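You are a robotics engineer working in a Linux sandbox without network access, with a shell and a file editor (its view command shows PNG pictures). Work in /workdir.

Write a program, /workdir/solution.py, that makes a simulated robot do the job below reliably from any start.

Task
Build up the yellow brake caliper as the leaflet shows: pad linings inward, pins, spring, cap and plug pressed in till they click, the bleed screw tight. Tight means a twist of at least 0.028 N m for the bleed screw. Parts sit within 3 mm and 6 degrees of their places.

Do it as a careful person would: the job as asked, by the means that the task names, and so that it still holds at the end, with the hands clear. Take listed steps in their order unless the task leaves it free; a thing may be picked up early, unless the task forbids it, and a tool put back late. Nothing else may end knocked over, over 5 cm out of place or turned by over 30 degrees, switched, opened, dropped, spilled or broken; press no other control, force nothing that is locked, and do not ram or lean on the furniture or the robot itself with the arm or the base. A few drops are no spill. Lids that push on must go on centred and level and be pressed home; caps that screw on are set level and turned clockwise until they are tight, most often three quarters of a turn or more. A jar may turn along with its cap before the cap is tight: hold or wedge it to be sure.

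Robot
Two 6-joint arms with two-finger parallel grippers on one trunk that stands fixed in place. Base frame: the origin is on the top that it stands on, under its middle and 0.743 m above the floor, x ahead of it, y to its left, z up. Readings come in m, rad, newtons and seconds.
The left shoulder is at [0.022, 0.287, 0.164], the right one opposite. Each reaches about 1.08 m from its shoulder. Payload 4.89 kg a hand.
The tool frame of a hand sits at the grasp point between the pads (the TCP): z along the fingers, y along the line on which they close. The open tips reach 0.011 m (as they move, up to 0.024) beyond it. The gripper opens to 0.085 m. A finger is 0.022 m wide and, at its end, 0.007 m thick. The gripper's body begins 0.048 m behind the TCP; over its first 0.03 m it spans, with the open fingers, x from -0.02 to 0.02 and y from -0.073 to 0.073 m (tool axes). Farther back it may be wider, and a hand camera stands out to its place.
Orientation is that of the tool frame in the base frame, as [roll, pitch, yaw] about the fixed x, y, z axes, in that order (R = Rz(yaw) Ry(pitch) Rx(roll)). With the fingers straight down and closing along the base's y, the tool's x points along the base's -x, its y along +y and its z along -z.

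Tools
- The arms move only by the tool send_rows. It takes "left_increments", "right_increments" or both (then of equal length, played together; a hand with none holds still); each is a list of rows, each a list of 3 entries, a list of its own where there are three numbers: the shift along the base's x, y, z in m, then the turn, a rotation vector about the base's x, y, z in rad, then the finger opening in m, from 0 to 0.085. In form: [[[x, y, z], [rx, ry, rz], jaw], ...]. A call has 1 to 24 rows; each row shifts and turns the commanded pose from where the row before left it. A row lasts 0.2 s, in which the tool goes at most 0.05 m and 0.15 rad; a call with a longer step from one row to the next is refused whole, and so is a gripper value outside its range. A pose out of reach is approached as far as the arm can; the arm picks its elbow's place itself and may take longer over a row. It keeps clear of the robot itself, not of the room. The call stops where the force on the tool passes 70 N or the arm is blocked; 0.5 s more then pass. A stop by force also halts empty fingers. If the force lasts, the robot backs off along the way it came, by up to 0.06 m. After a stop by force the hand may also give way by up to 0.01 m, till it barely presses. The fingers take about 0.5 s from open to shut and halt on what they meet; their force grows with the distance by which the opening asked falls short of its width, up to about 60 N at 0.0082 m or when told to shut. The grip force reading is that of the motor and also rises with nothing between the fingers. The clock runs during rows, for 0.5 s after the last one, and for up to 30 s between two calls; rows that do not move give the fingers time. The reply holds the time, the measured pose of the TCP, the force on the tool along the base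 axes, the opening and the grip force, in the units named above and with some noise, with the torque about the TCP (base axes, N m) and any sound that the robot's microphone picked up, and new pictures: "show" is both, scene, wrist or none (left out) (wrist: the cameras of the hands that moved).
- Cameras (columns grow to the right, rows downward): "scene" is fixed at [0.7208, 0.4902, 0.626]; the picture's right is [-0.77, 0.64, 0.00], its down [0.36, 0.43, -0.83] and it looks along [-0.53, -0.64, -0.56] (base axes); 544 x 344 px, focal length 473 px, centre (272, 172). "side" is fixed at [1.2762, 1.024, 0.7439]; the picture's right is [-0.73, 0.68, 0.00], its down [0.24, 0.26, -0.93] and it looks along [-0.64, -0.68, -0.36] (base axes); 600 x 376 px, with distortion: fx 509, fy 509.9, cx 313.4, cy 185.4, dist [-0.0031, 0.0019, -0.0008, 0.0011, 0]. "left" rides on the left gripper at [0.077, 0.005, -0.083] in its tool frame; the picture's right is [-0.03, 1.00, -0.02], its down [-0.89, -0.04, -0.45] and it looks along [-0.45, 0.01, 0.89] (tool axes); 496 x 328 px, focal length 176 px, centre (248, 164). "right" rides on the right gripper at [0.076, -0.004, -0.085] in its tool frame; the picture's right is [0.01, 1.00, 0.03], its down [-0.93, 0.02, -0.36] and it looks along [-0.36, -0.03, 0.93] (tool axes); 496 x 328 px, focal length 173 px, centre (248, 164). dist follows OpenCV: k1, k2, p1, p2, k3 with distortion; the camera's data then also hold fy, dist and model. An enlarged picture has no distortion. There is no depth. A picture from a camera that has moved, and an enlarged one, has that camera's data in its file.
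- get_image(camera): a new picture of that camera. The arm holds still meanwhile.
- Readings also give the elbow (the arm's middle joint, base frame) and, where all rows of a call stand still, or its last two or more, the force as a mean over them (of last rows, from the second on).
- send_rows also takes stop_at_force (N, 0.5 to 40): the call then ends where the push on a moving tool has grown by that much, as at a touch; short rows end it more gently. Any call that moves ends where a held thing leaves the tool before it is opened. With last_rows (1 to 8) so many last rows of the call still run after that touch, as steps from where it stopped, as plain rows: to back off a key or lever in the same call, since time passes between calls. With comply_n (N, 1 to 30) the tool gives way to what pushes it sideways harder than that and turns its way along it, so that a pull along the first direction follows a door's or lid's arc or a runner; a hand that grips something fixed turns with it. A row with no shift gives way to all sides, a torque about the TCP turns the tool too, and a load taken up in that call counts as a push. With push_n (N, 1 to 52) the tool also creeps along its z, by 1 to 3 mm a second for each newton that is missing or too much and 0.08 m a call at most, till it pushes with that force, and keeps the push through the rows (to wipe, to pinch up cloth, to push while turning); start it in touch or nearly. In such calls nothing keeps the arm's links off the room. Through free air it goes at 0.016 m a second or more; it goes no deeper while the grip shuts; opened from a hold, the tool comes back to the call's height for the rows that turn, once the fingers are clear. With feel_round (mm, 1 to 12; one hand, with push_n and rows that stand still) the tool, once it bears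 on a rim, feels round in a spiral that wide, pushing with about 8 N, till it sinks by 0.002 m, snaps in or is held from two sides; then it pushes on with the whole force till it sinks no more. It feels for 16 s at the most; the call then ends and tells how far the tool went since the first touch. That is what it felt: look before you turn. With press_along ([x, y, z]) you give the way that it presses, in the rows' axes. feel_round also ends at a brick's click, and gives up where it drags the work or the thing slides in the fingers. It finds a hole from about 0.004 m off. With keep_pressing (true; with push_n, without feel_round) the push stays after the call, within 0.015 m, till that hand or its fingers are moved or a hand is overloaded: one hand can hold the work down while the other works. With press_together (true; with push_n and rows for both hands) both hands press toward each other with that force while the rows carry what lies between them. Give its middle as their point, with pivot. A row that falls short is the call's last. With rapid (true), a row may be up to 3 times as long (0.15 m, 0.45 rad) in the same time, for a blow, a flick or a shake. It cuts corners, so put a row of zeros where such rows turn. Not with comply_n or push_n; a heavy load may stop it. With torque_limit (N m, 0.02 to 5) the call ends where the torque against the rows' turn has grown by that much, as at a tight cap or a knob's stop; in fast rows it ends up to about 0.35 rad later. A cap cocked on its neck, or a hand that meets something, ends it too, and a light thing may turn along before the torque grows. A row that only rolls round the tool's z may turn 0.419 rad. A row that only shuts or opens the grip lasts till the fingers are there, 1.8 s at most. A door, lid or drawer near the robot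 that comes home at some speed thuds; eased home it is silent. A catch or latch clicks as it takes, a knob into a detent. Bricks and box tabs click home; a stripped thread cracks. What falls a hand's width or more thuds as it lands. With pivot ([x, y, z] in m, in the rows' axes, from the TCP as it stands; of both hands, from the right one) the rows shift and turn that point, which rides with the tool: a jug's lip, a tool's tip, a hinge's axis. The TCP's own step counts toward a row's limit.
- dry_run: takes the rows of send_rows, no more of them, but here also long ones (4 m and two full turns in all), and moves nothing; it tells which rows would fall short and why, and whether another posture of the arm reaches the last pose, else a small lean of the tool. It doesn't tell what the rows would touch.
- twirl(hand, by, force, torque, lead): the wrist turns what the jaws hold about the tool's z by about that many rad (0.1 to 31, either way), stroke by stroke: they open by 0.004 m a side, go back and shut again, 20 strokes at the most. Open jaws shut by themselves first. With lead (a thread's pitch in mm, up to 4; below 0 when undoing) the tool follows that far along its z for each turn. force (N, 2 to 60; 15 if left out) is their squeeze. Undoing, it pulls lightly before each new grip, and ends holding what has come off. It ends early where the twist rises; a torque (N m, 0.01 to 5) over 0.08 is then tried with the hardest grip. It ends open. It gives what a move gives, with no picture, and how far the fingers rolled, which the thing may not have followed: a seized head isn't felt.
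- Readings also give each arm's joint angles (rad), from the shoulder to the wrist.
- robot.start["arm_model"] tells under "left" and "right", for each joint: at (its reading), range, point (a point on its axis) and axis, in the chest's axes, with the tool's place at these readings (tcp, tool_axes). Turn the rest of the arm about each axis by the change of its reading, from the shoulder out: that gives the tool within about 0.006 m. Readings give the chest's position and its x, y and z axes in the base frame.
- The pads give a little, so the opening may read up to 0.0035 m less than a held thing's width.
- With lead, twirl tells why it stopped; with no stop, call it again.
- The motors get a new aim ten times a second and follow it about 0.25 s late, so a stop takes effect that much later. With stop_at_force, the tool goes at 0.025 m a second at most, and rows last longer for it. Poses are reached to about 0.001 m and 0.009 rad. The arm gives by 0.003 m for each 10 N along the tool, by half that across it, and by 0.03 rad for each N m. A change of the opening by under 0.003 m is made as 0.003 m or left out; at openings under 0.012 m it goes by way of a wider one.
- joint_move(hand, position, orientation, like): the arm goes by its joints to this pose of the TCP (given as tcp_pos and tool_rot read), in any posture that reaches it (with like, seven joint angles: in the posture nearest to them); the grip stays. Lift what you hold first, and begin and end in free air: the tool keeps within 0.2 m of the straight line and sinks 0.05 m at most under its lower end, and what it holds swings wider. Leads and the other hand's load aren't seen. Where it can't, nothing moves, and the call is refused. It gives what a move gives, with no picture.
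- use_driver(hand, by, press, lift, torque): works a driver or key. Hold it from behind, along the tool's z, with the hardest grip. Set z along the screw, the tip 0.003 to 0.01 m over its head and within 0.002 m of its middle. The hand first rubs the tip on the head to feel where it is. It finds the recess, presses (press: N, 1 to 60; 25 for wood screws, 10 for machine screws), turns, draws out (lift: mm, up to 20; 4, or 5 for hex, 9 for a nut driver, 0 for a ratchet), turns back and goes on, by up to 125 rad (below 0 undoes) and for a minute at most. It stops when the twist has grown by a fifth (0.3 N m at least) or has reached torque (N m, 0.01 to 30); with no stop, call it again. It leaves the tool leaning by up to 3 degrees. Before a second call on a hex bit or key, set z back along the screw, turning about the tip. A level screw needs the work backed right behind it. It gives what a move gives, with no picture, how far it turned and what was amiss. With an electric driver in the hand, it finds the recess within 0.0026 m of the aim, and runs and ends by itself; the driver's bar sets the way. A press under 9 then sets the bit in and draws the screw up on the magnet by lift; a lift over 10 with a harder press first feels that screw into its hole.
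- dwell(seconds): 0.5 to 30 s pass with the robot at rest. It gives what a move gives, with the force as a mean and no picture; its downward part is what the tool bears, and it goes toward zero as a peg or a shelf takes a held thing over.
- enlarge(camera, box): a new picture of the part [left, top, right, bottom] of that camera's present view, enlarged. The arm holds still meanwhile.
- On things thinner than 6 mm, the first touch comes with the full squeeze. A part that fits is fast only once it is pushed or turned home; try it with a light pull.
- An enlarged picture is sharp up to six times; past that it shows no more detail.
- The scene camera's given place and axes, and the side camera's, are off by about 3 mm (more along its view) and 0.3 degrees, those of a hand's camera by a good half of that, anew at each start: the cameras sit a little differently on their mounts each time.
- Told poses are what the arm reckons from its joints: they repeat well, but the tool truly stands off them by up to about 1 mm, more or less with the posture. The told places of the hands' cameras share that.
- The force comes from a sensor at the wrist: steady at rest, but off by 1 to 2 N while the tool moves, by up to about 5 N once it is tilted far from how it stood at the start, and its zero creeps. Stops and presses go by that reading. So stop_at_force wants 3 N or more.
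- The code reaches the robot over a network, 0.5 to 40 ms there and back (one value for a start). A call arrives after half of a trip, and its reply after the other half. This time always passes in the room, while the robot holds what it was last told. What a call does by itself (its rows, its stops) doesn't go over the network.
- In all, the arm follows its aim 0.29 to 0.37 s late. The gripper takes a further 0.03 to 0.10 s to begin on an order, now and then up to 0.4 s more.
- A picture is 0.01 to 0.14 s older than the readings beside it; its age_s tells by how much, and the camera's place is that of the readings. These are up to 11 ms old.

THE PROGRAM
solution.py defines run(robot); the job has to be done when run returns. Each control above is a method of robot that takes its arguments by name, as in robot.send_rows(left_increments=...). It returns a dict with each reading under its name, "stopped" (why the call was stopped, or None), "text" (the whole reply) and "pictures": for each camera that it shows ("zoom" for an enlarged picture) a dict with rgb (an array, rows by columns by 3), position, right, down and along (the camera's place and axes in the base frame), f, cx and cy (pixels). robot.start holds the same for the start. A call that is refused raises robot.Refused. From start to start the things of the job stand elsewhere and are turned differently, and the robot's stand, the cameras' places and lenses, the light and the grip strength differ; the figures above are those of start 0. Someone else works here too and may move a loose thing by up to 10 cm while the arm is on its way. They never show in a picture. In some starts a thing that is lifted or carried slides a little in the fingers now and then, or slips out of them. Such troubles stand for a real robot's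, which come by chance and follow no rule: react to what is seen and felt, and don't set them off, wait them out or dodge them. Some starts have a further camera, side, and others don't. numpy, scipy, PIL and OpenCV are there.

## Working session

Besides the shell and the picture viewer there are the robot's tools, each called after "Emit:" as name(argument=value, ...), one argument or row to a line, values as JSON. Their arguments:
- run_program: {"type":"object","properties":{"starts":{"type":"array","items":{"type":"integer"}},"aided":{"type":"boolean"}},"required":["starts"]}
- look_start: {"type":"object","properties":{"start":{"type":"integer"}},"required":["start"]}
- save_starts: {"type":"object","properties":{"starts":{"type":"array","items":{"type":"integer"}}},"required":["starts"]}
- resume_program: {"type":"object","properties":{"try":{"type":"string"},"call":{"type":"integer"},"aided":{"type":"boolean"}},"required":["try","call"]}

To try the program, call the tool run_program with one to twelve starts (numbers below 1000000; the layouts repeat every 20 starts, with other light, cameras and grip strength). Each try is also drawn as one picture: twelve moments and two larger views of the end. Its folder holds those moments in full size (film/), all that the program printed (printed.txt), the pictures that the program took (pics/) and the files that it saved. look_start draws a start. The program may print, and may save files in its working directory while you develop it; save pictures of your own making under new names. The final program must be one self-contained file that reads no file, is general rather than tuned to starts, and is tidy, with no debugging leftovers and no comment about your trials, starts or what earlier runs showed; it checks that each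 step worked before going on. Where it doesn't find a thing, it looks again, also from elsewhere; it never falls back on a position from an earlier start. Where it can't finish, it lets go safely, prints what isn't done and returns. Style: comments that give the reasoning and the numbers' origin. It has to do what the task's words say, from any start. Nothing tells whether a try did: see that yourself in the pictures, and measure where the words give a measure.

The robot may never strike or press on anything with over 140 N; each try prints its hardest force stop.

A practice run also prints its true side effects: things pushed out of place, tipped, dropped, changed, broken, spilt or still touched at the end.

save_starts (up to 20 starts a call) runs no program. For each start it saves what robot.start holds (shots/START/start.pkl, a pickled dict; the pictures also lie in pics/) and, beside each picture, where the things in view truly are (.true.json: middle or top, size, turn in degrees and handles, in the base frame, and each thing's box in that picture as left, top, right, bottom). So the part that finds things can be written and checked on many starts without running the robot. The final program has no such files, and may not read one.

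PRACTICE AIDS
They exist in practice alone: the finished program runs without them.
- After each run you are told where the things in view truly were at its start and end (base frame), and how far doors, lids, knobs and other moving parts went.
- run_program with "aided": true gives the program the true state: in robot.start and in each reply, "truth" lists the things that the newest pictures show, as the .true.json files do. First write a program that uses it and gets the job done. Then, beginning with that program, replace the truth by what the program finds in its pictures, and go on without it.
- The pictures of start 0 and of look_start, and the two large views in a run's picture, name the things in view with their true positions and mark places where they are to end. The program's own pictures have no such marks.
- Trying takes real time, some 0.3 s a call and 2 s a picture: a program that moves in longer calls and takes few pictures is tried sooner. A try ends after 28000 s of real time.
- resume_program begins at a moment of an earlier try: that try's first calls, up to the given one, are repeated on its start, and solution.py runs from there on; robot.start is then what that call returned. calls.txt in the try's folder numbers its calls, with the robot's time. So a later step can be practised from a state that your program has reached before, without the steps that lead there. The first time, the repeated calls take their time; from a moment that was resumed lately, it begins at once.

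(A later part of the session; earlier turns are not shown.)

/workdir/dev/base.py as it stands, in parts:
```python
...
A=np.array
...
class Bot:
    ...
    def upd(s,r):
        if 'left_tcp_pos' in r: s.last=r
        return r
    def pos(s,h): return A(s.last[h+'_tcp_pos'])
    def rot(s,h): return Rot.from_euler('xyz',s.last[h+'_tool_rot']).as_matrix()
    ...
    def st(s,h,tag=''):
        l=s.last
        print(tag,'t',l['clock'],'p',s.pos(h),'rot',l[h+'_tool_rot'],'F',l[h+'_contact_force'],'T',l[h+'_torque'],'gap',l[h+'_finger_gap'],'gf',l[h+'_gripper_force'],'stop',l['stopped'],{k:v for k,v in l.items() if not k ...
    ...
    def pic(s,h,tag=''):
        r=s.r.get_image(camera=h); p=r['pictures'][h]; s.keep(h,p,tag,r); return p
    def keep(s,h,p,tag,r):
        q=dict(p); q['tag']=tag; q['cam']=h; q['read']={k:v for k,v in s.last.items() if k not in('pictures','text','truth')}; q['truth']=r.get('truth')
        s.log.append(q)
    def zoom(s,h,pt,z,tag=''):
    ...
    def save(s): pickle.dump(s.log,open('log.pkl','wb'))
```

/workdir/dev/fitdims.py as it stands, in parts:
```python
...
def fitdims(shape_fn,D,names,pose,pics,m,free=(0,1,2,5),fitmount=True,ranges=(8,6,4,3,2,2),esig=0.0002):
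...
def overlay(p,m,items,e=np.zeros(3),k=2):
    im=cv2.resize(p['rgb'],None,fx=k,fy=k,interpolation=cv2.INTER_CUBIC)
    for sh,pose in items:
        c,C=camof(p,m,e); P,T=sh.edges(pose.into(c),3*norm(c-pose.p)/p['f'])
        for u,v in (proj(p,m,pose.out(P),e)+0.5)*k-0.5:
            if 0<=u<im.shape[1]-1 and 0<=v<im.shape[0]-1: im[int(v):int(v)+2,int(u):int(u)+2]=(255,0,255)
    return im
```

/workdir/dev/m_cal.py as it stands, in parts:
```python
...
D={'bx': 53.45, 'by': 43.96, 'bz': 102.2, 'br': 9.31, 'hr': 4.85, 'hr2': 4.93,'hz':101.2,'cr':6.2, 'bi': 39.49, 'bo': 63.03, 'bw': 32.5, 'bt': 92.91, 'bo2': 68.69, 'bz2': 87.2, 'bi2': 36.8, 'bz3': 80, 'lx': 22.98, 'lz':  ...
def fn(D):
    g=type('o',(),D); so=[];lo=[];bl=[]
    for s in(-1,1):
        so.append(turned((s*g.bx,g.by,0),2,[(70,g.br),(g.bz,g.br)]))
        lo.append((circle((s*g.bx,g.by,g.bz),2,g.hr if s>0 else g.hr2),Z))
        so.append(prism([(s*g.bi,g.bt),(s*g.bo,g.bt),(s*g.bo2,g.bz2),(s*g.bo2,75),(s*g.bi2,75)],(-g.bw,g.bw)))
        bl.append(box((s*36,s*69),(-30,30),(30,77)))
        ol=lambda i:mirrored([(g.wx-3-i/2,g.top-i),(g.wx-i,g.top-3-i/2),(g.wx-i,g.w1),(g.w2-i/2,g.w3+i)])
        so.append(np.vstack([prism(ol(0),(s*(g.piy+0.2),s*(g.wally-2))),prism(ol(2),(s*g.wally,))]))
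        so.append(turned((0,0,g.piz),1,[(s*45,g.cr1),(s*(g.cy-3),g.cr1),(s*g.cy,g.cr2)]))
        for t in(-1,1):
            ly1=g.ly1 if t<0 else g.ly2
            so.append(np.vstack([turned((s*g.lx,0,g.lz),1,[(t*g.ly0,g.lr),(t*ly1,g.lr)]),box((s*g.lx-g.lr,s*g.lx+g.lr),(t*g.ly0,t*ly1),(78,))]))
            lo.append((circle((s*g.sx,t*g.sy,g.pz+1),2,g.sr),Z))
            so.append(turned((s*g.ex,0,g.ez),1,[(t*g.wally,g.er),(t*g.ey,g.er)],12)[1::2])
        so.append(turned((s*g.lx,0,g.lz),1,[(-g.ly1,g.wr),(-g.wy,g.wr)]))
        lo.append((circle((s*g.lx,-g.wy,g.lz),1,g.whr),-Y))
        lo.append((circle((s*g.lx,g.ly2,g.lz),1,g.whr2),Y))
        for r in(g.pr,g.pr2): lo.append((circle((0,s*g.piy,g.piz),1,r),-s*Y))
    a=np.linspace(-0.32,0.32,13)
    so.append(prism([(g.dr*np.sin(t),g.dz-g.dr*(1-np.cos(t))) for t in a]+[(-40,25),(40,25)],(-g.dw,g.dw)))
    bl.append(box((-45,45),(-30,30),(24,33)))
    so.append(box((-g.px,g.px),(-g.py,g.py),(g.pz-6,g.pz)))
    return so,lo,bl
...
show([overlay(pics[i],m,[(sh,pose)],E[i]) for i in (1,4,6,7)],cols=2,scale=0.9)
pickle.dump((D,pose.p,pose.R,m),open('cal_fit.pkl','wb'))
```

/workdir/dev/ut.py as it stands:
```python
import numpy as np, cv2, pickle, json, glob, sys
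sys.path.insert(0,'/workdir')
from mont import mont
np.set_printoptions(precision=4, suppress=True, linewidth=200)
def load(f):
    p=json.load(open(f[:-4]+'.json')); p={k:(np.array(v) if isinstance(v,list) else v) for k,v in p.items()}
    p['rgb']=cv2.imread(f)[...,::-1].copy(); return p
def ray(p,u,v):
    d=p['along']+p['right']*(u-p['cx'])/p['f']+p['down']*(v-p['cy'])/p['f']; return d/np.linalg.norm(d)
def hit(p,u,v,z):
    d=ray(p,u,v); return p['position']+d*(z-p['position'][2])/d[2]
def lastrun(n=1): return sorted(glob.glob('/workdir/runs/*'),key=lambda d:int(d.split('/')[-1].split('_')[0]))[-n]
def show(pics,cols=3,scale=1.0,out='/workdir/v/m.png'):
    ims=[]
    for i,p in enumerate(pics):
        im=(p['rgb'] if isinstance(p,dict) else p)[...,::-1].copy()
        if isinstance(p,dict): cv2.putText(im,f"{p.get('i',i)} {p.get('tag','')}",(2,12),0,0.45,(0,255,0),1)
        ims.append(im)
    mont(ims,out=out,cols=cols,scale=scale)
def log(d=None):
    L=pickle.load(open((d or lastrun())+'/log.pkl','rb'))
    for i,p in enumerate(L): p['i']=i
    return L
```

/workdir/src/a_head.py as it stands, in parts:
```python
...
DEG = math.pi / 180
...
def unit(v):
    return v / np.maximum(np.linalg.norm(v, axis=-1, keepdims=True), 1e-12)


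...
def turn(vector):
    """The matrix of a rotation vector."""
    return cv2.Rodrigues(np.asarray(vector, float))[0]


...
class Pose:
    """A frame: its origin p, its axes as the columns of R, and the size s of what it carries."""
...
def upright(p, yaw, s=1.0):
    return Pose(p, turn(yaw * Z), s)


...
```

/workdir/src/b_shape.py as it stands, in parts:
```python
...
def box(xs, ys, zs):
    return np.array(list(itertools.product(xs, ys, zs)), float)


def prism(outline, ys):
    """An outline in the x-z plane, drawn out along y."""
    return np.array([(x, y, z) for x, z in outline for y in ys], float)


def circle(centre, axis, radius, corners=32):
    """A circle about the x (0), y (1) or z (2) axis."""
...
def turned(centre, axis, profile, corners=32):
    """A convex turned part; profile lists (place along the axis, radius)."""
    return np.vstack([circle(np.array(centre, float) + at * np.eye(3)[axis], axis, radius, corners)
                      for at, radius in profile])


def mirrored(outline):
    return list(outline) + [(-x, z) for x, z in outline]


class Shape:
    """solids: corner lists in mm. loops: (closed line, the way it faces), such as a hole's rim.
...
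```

View /workdir/v/m1.png

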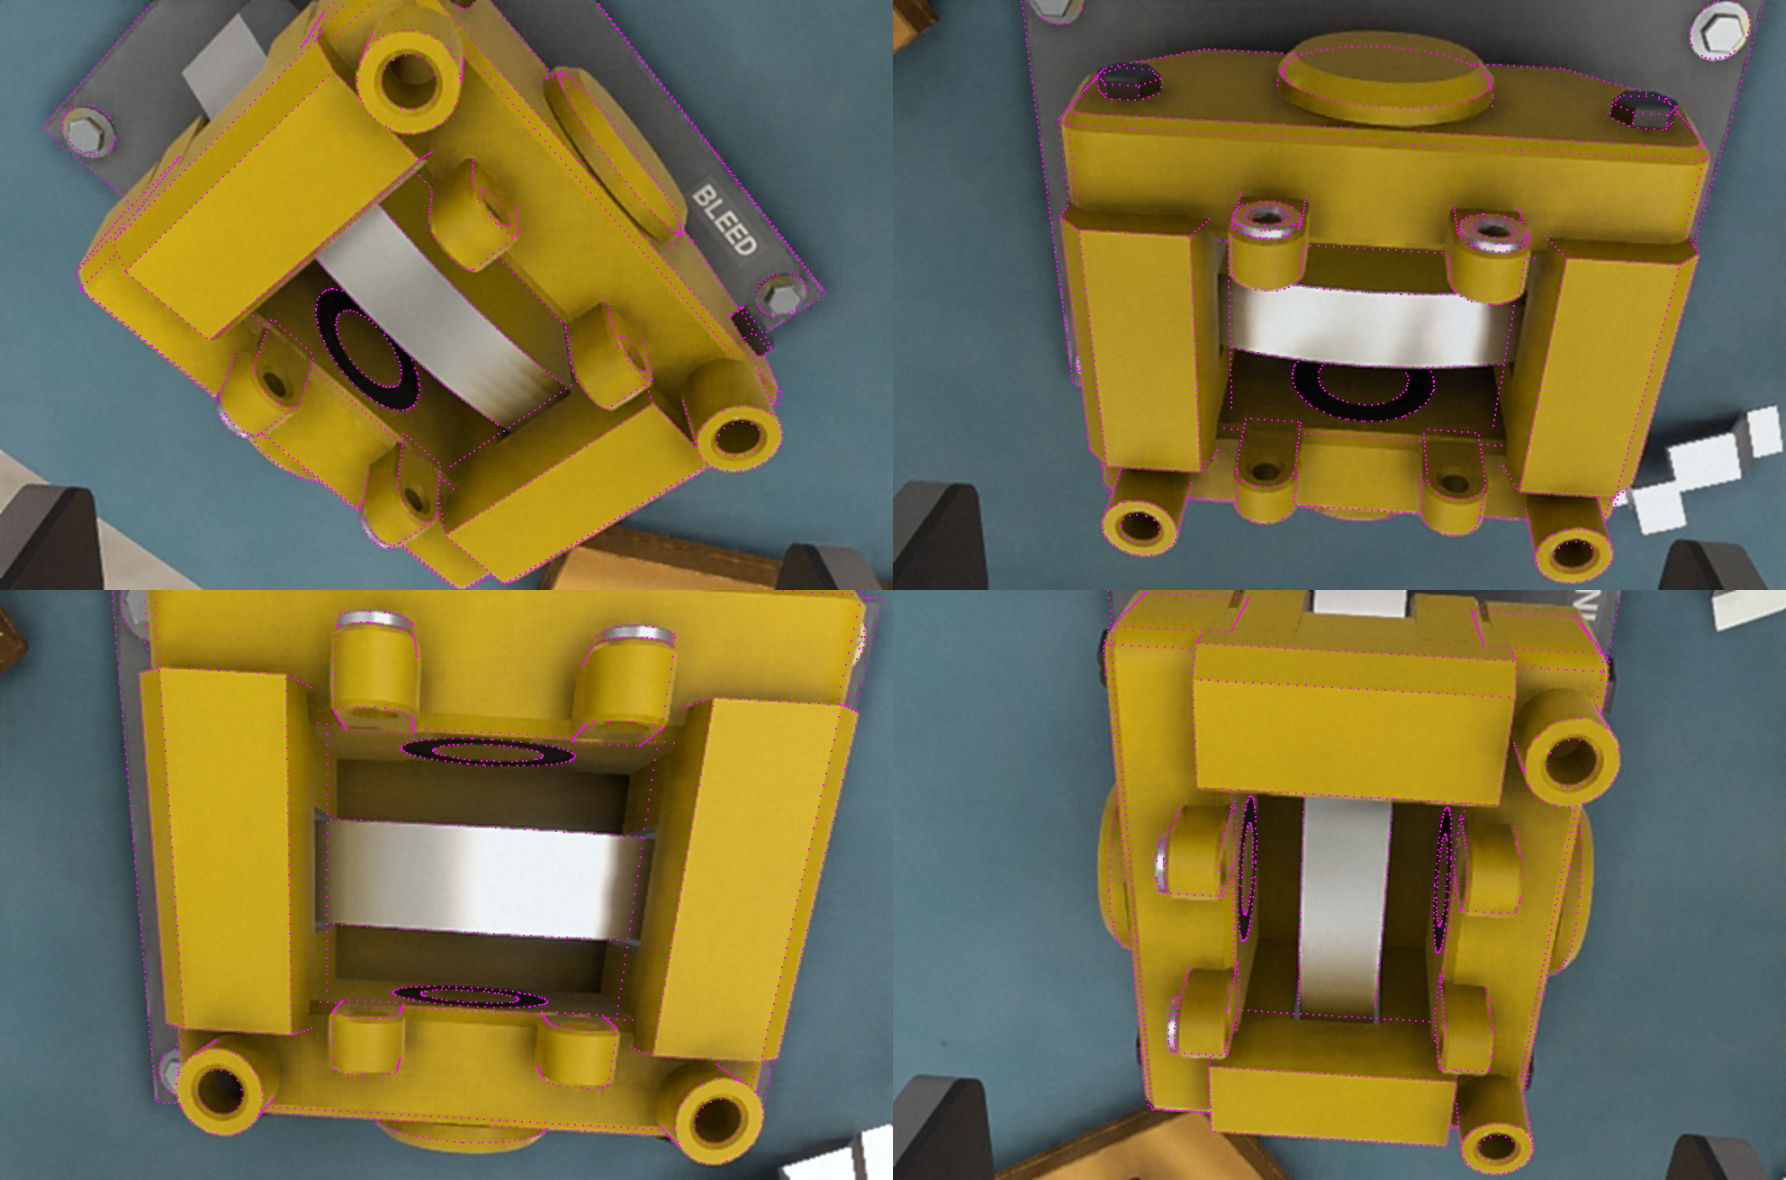

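```bash
cd /workdir/dev; python3 - <<'EOF'
s=open('m_cal.py').read()
s=s.replace("def fn(D):","D=pickle.load(open('cal_fit.pkl','rb'))[0]; D.update(cy=62,cr1=24.8,cr2=21,cy0=57.5,bi2=37,bz3=82,ch=2,chz=4)\ndef fn(D):")
s=s.replace("(s*(g.cy-3),g.cr1)","(s*g.cy0,g.cr1)").replace("(s*g.bo2,75),(s*g.bi2,75)","(s*g.bo2,77),(s*37,77),(s*37,g.bz3)").replace("box((s*36,s*69),(-30,30),(30,77))","box((s*36.9,s*69),(-30,30),(30,78))")
s=s.replace("prism(ol(0),(s*(g.piy+0.2),s*(g.wally-2)))","prism(ol(0),(s*(g.piy+g.ch),s*(g.wally-2))),prism(mirrored([(g.wx,g.top-g.chz),(g.wx,g.w1),(g.w2,g.w3)]),(s*(g.piy+0.05),))")
s=s.replace("open('cal_fit.pkl','wb')","open('cal_fit2.pkl','wb')")
open('m_cal2.py','w').write(s)
EOF
python3 m_cal2.py
cat > m_rack.py <<'EOF'
from fitdims import *
L=pickle.load(open('survey2.pkl','rb')); m=pickle.load(open('cal_fit2.pkl','rb'))[3]
def pad(g,y0=0,x0=0):
    off=[x0,y0,g.z0]
    so=[prism(mirrored([(g.w-g.c0,0),(g.w,g.c0),(g.w,g.h-g.c1),(g.w-g.c1,g.h)]),(g.t-g.pt,g.t))+off]
    for s in(-1,1): so.append(prism([(s*g.gr,g.l0),(s*(g.lw-g.lc),g.l0),(s*g.lw,g.l0+g.lc),(s*g.lw,g.l1-g.lc2),(s*(g.lw-g.lc3),g.l1),(s*g.gr,g.l2)],(-g.t,g.t-g.pt))+off)
    lo=[(circle((s*g.hx,y,g.hz),1,g.hr)+off,f) for s in(-1,1) for y,f in((g.t,Y),(g.t-g.pt,-Y))]
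    return so,lo
def fn(D):
    g=type('o',(),D)
    so=[box((-g.rx,g.rx),(-g.ry,g.ry),(0,g.rz))];lo=[]
    for s in(-1,1):
        for t in(-1,1): so.append(box((-g.ax,g.ax),(s*g.py+t*g.a0,s*g.py+t*g.a1),(g.rz-1,g.az)))
        a,b=pad(g,g.ya if s>0 else g.yb,g.xa if s>0 else g.xb); so+=a; lo+=b
    return so,lo,[]
D=dict(rx=52.3,ry=62,rz=12.2,ax=41,py=33,a0=9,a1=15,az=28.5,z0=13,w=36,h=71.3,c0=4,c1=5,t=7.1,pt=5,gr=1,l0=3,l1=48,l2=48,lw=32,lc=3,lc2=4,lc3=4,hx=23,hz=62,hr=4.5,ya=33,yb=-33,xa=0,xb=0)
pics=[L[i] for i in range(19,26)]
D,pose,_,E=fitdims(fn,D,list(D),upright([0.426,-0.375,-0.005],127*DEG),pics,m,fitmount=False,ranges=(10,8,8,6,6,4,3,2,2))
sh=Shape(*fn(D)); ims=[overlay(pics[i],m,[(sh,pose)],E[i]) for i in (0,2,4,6)]
def fs(D):
    g=type('o',(),D); pr=[(g.x0,g.z0),(g.x1,g.z1),(g.x2,g.z2),(g.x3,g.z3),(g.x4,g.z4)]
    pr=[(-x,z) for x,z in pr[::-1]]+pr; so=[]
    for a,b in zip(pr,pr[1:]):
        a,b=np.array(a),np.array(b); n=unit(b-a)[::-1]*[1,-1]*g.t
        so.append(prism([a,b,b+n,a+n],(-g.w,g.w)))
    return so,[],[]
D=dict(x0=7.2,z0=26,x1=9,z1=10.3,x2=31,z2=10.4,x3=38.3,z3=2.2,x4=48,z4=1.9,w=10.4,t=1.2)
pics=[L[i] for i in range(26,31)]
D,pose,_,E=fitdims(fs,D,[k for k in D if k!='z0'],upright([0.376,-0.259,-0.005],113*DEG),pics,m,fitmount=False,ranges=(8,6,4,3,2,2))
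sh=Shape(*fs(D)); ims+=[overlay(pics[i],m,[(sh,pose)],E[i]) for i in (2,4)]
show(ims,cols=2,scale=0.8)
EOF
python3 m_rack.py
```

```text
med res 0.29 pose [ 0.4679 -0.1527 -0.006 ] 91.05 lean 0.05 mount [-0.0027 -0.0004  0.0003  0.0026 -0.0006 -0.0018] Emax [0.0002 0.0002 0.0002]
{'bx': 53.44, 'by': 43.97, 'bz': 102.2, 'br': 9.3, 'hr': 4.84, 'hr2': 4.96, 'hz': 101.2, 'cr': 6.2, 'bi': 39.5, 'bo': 63.03, 'bw': 32.51, 'bt': 92.93, 'bo2': 68.73, 'bz2': 87.19, 'bi2': 37.0, 'bz3': 88.5, 'lx': 22.95, 'lz': 96.57, 'lr': 7.01, 'ly0': 26.47, 'ly1': 38.44, 'ly2': 38.16, 'wy': 40.05, 'wr': 6.81, 'whr': 4.25, 'whr2': 4.65, 'hy': 39.0, 'hy2': 37.0, 'dw': 10.69, 'dz': 73.85, 'dr': 129.94, 'px': 100.26, 'py': 71.7, 'pz': 7.39, 'pr': 20.45, 'pr2': 12.77, 'piy': 26.59, 'piz': 54.9, 'sx': 90.23, 'sy': 61.12, 'sr': 7.79, 'ex': 57.4, 'ez': 63.86, 'ey': 56.68, 'er': 7.15, 'wally': 53.47, 'top': 82.56, 'wx': 69.73, 'w1': 46.75, 'w2': 46.93, 'w3': 24.78, 'cy': 62.1, 'cr1': 24.8, 'cr2': 20.99, 'cy0': 58.2, 'ch': 2.9, 'chz': 2.39}
med res 0.3 pose [ 0.4255 -0.3752 -0.002 ] 127.17 lean 0.0 mount [-0.0027 -0.0004  0.0003  0.0026 -0.0006 -0.0018] Emax [0.0002 0.0002 0.0002]
{'rx': 52.53, 'ry': 62.11, 'rz': 9.89, 'ax': 42.73, 'py': 33.38, 'a0': 8.7, 'a1': 15.73, 'az': 25.12, 'z0': 9.75, 'w': 35.72, 'h': 71.71, 'c0': 4.07, 'c1': 9.12, 't': 7.1, 'pt': 4.74, 'gr': 0.89, 'l0': -4.05, 'l1': 38.93, 'l2': 44.82, 'lw': 32.3, 'lc': 8.56, 'lc2': 0.6, 'lc3': 9.56, 'hx': 22.9, 'hz': 63.68, 'hr': 4.82, 'ya': 33.3, 'yb': -33.44, 'xa': -0.08, 'xb': -0.03}
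med res 0.13 pose [ 0.376  -0.2595 -0.0043] 113.48 lean 0.0 mount [-0.0027 -0.0004  0.0003  0.0026 -0.0006 -0.0018] Emax [0.0001 0.0002 0.0001]
{'x0': 7.37, 'z0': 26.0, 'x1': 9.17, 'z1': 9.64, 'x2': 30.89, 'z2': 9.74, 'x3': 38.4, 'z3': 1.18, 'x4': 48.1, 'z4': 1.06, 'w': 10.58, 't': 0.0}
```

View /workdir/v/m.png

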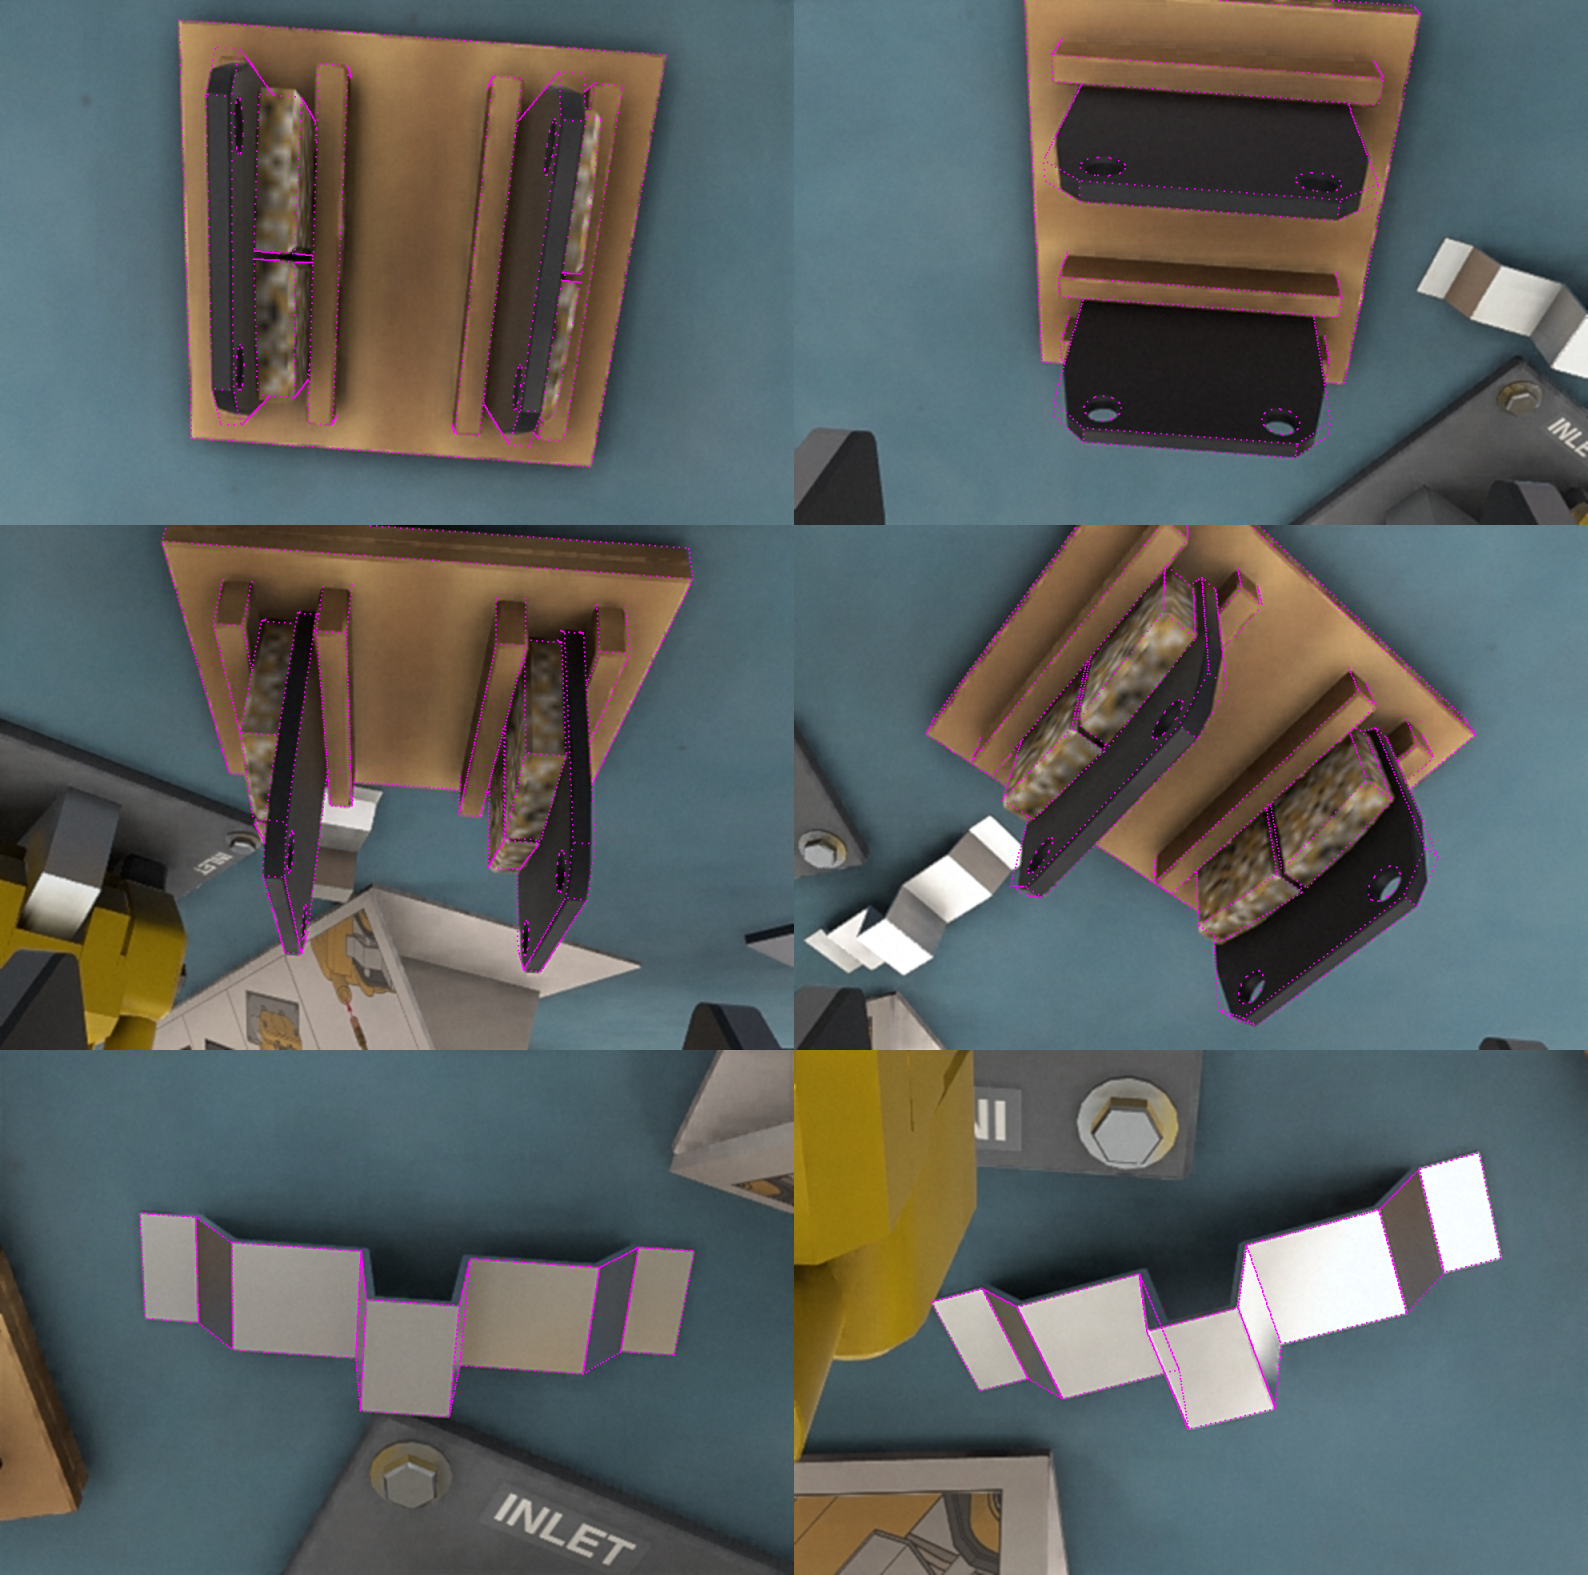

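```bash
cd /workdir/dev; python3 - <<'EOF'
s=open('m_rack.py').read()
s=s[:s.index("def fs(")]
s=s.replace("(g.w,g.h-g.c1),(g.w-g.c1,g.h)","(g.w,g.h1),(g.w2,g.h2),(g.w3,g.h)").replace("pics=[L[i] for i in range(19,26)]","D.update(h1=46,w2=32.5,h2=66,w3=27.5,ax=42.7,a0=8.7,a1=15.7,az=27.8,z0=12.3,l1=39,l2=45,lc3=9.5,lc2=-4.5,lc=3,l0=0.5,hz=61,hr=4.2,pt=4.75,ya=33.4,yb=-33.4,py=33.4)\npics=[L[i] for i in range(19,26)]")
s=s.replace("list(D),upright([0.426,-0.375,-0.005],127*DEG),pics,m,","[k for k in D if k not in('z0','l0')],upright([0.4255,-0.3752,-0.0045],127.17*DEG),pics,m,free=(0,1,5),").replace("(10,8,8,6,6,4,3,2,2)","(4,4,3,3,2,2)")
open('m_rack2.py','w').write(s)
EOF
python3 m_rack2.py
cat > m_block.py <<'EOF'
from fitdims import *
L=pickle.load(open('survey2.pkl','rb'))
def fn(D):
    g=type('o',(),D)
    so=[box((-g.bx,g.bx),(-g.by,g.by),(0,g.bz))];lo=[]
    for x,y in((g.xa,g.ya),(g.xb,g.yb)):
        so.append(turned((x,y,g.pz),1,[(0,g.r),(g.l1,g.r),(g.l2,g.rt)]))
        so.append(turned((x,y,g.pz),1,[(0,g.hr),(-g.hl,g.hr)]))
        for s in(-1,1):
            for t in(-1,1): so.append(box((x+s*g.c0,x+s*g.c1),(t*g.d0,t*g.d1),(g.bz-1,g.cz)))
    so.append(turned((g.kx,g.ky,0),2,[(g.bz,g.kr),(g.kz1,g.kr),(g.kz,g.kr2)]))
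    so.append(turned((g.gx,g.gy,0),2,[(g.gz0,g.gr),(g.gz1,g.gr)]))
    so.append(turned((g.gx,g.gy,0),2,[(g.gz1,g.gr1),(g.gz2,g.gr2)]))
    so.append(turned((0,0,0),2,[(g.sz0,g.sr),(g.sz1,g.sr)],6)@turn(Z*g.sa*0.1).T+[g.sx,g.sy,0])
    so.append(turned((g.sx,g.sy,0),2,[(g.sz1,g.nr),(g.sz2,g.nr),(g.sz3,g.nr2)]))
    return so,lo,[]
D=dict(bx=99,by=71,bz=18.5,xa=-70.8,xb=-23.4,ya=-41.5,yb=-41.5,pz=31,r=2.8,l1=74,l2=80.5,rt=1,hr=4.8,hl=11,c0=3.5,c1=10.5,d0=20,d1=27,cz=32,kx=34.4,ky=-9.7,kr=6.4,kz1=30,kz=33,kr2=5.8,gx=71.1,gy=41,gz0=19.5,gz1=21.5,gr=8.6,gr1=6.3,gr2=6,gz2=32,sz0=21,sz1=29,sr=5.9,sa=-70*DEG*10,sx=24.3,sy=40.5,nr=3.3,sz2=35,sz3=38.5,nr2=2.2)
pics=[L[i] for i in range(31,46)]
pose=upright([0.519,0.097,-0.0045],125*DEG)
D,pose,m,E=fitdims(fn,D,['bx','by'],pose,pics[::3],np.zeros(6),ranges=(10,8,6,4,3))
D,pose,m,E=fitdims(fn,D,[k for k in D if k!='bz'],pose,pics,m,ranges=(8,6,6,4,4,3,2,2))
sh=Shape(*fn(D)); ims=[overlay(pics[i],m,[(sh,pose)],E[i]) for i in (0,2,7,8,11)]
pickle.dump((D,m),open('block_fit.pkl','wb'))
p=L[48]; r=p['read']; T=Pose(r['left_tcp_pos'],Rotation.from_euler('xyz',r['left_tool_rot']).as_matrix())
f=Shape([box((-11,11),(s*0.6,s*7),(-13.5,24)) for s in(-1,1)])
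ims.append(overlay(p,m,[(f,T)]))
show(ims,cols=2,scale=0.8)
EOF
python3 m_block.py
```

```text
med res 0.32 pose [ 0.4255 -0.3752 -0.0045] 127.18 lean 0.0 mount [-0.0027 -0.0004  0.0003  0.0026 -0.0006 -0.0018] Emax [0.0003 0.0003 0.0002]
{'rx': 52.56, 'ry': 62.16, 'rz': 12.18, 'ax': 42.77, 'py': 33.39, 'a0': 8.69, 'a1': 15.73, 'az': 27.46, 'z0': 12.3, 'w': 35.86, 'h': 71.58, 'c0': 3.59, 'c1': 5.0, 't': 7.13, 'pt': 4.71, 'gr': 0.87, 'l0': 0.5, 'l1': 36.65, 'l2': 44.52, 'lw': 31.79, 'lc': 2.09, 'lc2': -2.15, 'lc3': 9.5, 'hx': 22.92, 'hz': 63.51, 'hr': 4.79, 'ya': 33.26, 'yb': -33.5, 'xa': -0.02, 'xb': -0.02, 'h1': 47.41, 'w2': 31.55, 'h2': 66.35, 'w3': 26.84}
med res 0.71 pose [ 0.5182  0.0959 -0.0061] 124.61 lean 0.0 mount [-0.     -0.0012 -0.0003  0.0034 -0.0035 -0.0012] Emax [0.0001 0.0002 0.0001]
{'bx': 99.44, 'by': 70.37, 'bz': 18.5, 'xa': -70.8, 'xb': -23.4, 'ya': -41.5, 'yb': -41.5, 'pz': 31.0, 'r': 2.8, 'l1': 74.0, 'l2': 80.5, 'rt': 1.0, 'hr': 4.8, 'hl': 11.0, 'c0': 3.5, 'c1': 10.5, 'd0': 20.0, 'd1': 27.0, 'cz': 32.0, 'kx': 34.4, 'ky': -9.7, 'kr': 6.4, 'kz1': 30.0, 'kz': 33.0, 'kr2': 5.8, 'gx': 71.1, 'gy': 41.0, 'gz0': 19.5, 'gz1': 21.5, 'gr': 8.6, 'gr1': 6.3, 'gr2': 6.0, 'gz2': 32.0, 'sz0': 21.0, 'sz1': 29.0, 'sr': 5.9, 'sa': -12.22, 'sx': 24.3, 'sy': 40.5, 'nr': 3.3, 'sz2': 35.0, 'sz3': 38.5, 'nr2': 2.2}
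med res 0.38 pose [ 0.5186  0.0961 -0.0041] 124.53 lean 0.0 mount [-0.0008 -0.0003 -0.0036  0.0016 -0.0011 -0.0006] Emax [0.0005 0.0002 0.0002]
{'bx': 100.2, 'by': 71.25, 'bz': 18.5, 'xa': -71.23, 'xb': -23.34, 'ya': -40.59, 'yb': -40.52, 'pz': 31.36, 'r': 2.19, 'l1': 75.9, 'l2': 80.02, 'rt': 1.05, 'hr': 4.45, 'hl': 10.93, 'c0': 3.38, 'c1': 10.11, 'd0': 20.27, 'd1': 27.39, 'cz': 31.95, 'kx': 35.75, 'ky': -8.92, 'kr': 6.42, 'kz1': 29.49, 'kz': 31.57, 'kr2': 5.94, 'gx': 71.75, 'gy': 42.74, 'gz0': 18.86, 'gz1': 20.6, 'gr': 8.61, 'gr1': 6.16, 'gr2': 6.24, 'gz2': 32.08, 'sz0': 18.31, 'sz1': 27.43, 'sr': 6.12, 'sa': -12.07, 'sx': 23.96, 'sy': 42.71, 'nr': 3.45, 'sz2': 34.52, 'sz3': 38.59, 'nr2': 2.34}
```

View /workdir/v/m.png

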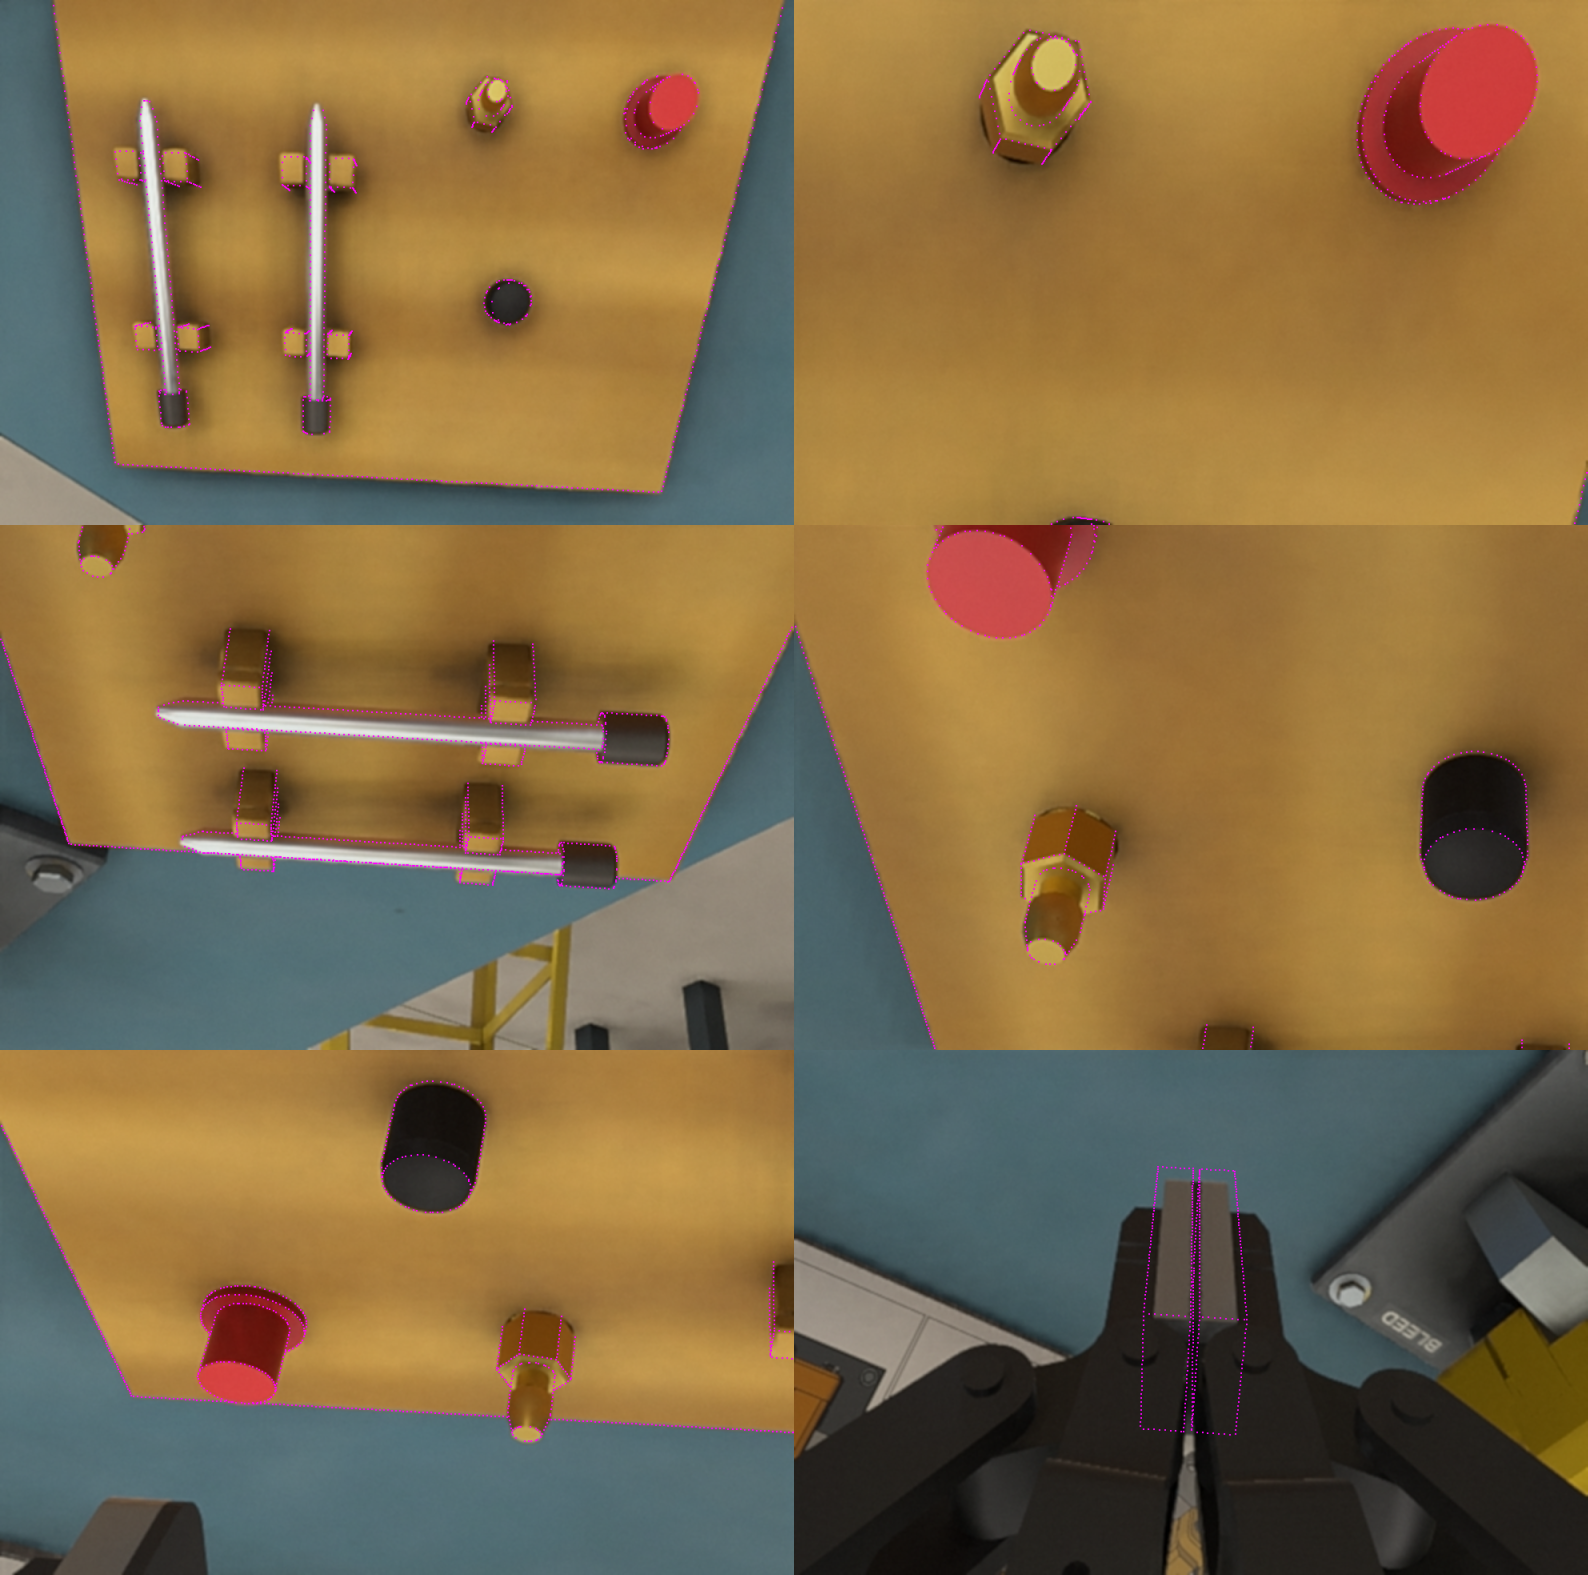

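```bash
cd /workdir; cat > dev/kin.py <<'EOF'
def fk(hand,q):
    j0,j1,j3,j4,j5,j6=q
    a=A([math.cos(j0),math.sin(j0),0]); l=A([-a[1],a[0],0]); z=A([0,0,1.])
    d=lambda t:math.sin(t)*a+math.cos(t)*z
    th=j1+j3-j4+math.pi/2; e=d(th); n=d(th+math.pi/2)
    w=A([0.06,-0.42,0.164])+0.425*d(j1)+0.392*d(j1+j3)+0.134*l+0.1*e
    tz=math.sin(j5)*n+math.cos(j5)*l
    tx=-e*math.cos(j6)+np.cross(tz,-e)*math.sin(j6)
    M=A([1,-1,1]) if hand=='left' else 1
    p=(w+0.242*tz)*M; tx=tx*M; tz=tz*M
    return p,np.stack([tx,np.cross(tz,tx),tz],1)
def joints(b,h): return np.delete(b.last[h+'_joint angles'],2)
def jmove(b,goals):
    q0={h:joints(b,h) for h in goals}
    n=int(np.ceil(max(abs(A(goals[h])-q0[h]).max() for h in goals)/0.09))+1
    rows={}
    for h in goals:
        P=[fk(h,q0[h]+(A(goals[h])-q0[h])*t) for t in np.linspace(0,1,n+1)]
        rows[h]=[[list(map(float,P[i+1][0]-P[i][0])),list(map(float,Rot.from_matrix(P[i+1][1]@P[i][1].T).as_rotvec())),b.jaw[h]] for i in range(n)]
    for i in range(0,n,24):
        r=b.upd(b.r.send_rows(**{h+'_increments':rows[h][i:i+24] for h in goals}))
        if r['stopped']: print('STOP',r['stopped'])
EOF
cat > dev/e2.py <<'EOF'
def run(robot):
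    b=Bot(robot); H=('left','right')
    for h in H: print(fk(h,joints(b,h))[0]-b.pos(h))
    for c,p in robot.start['pictures'].items(): b.keep(c,p,'start',robot.start)
    g={}
    for h in H:
        q=joints(b,h); q[2]=1.15-q[1]; q[3]=1.15; q[5]=-1.5; g[h]=q
    for j6 in(-1.5,0,1.5):
        for h in H: g[h][5]=j6
        jmove(b,g)
        for h in H: b.st(h); b.pic(h,'around')
    for h in H:
        b.zoom(h,b.pos(h)+b.rot(h)@[0,0,0.0],2.8,'open')
    b.save()
EOF
cat dev/base.py dev/kin.py dev/e2.py > solution.py
```

```text
(no output)
```

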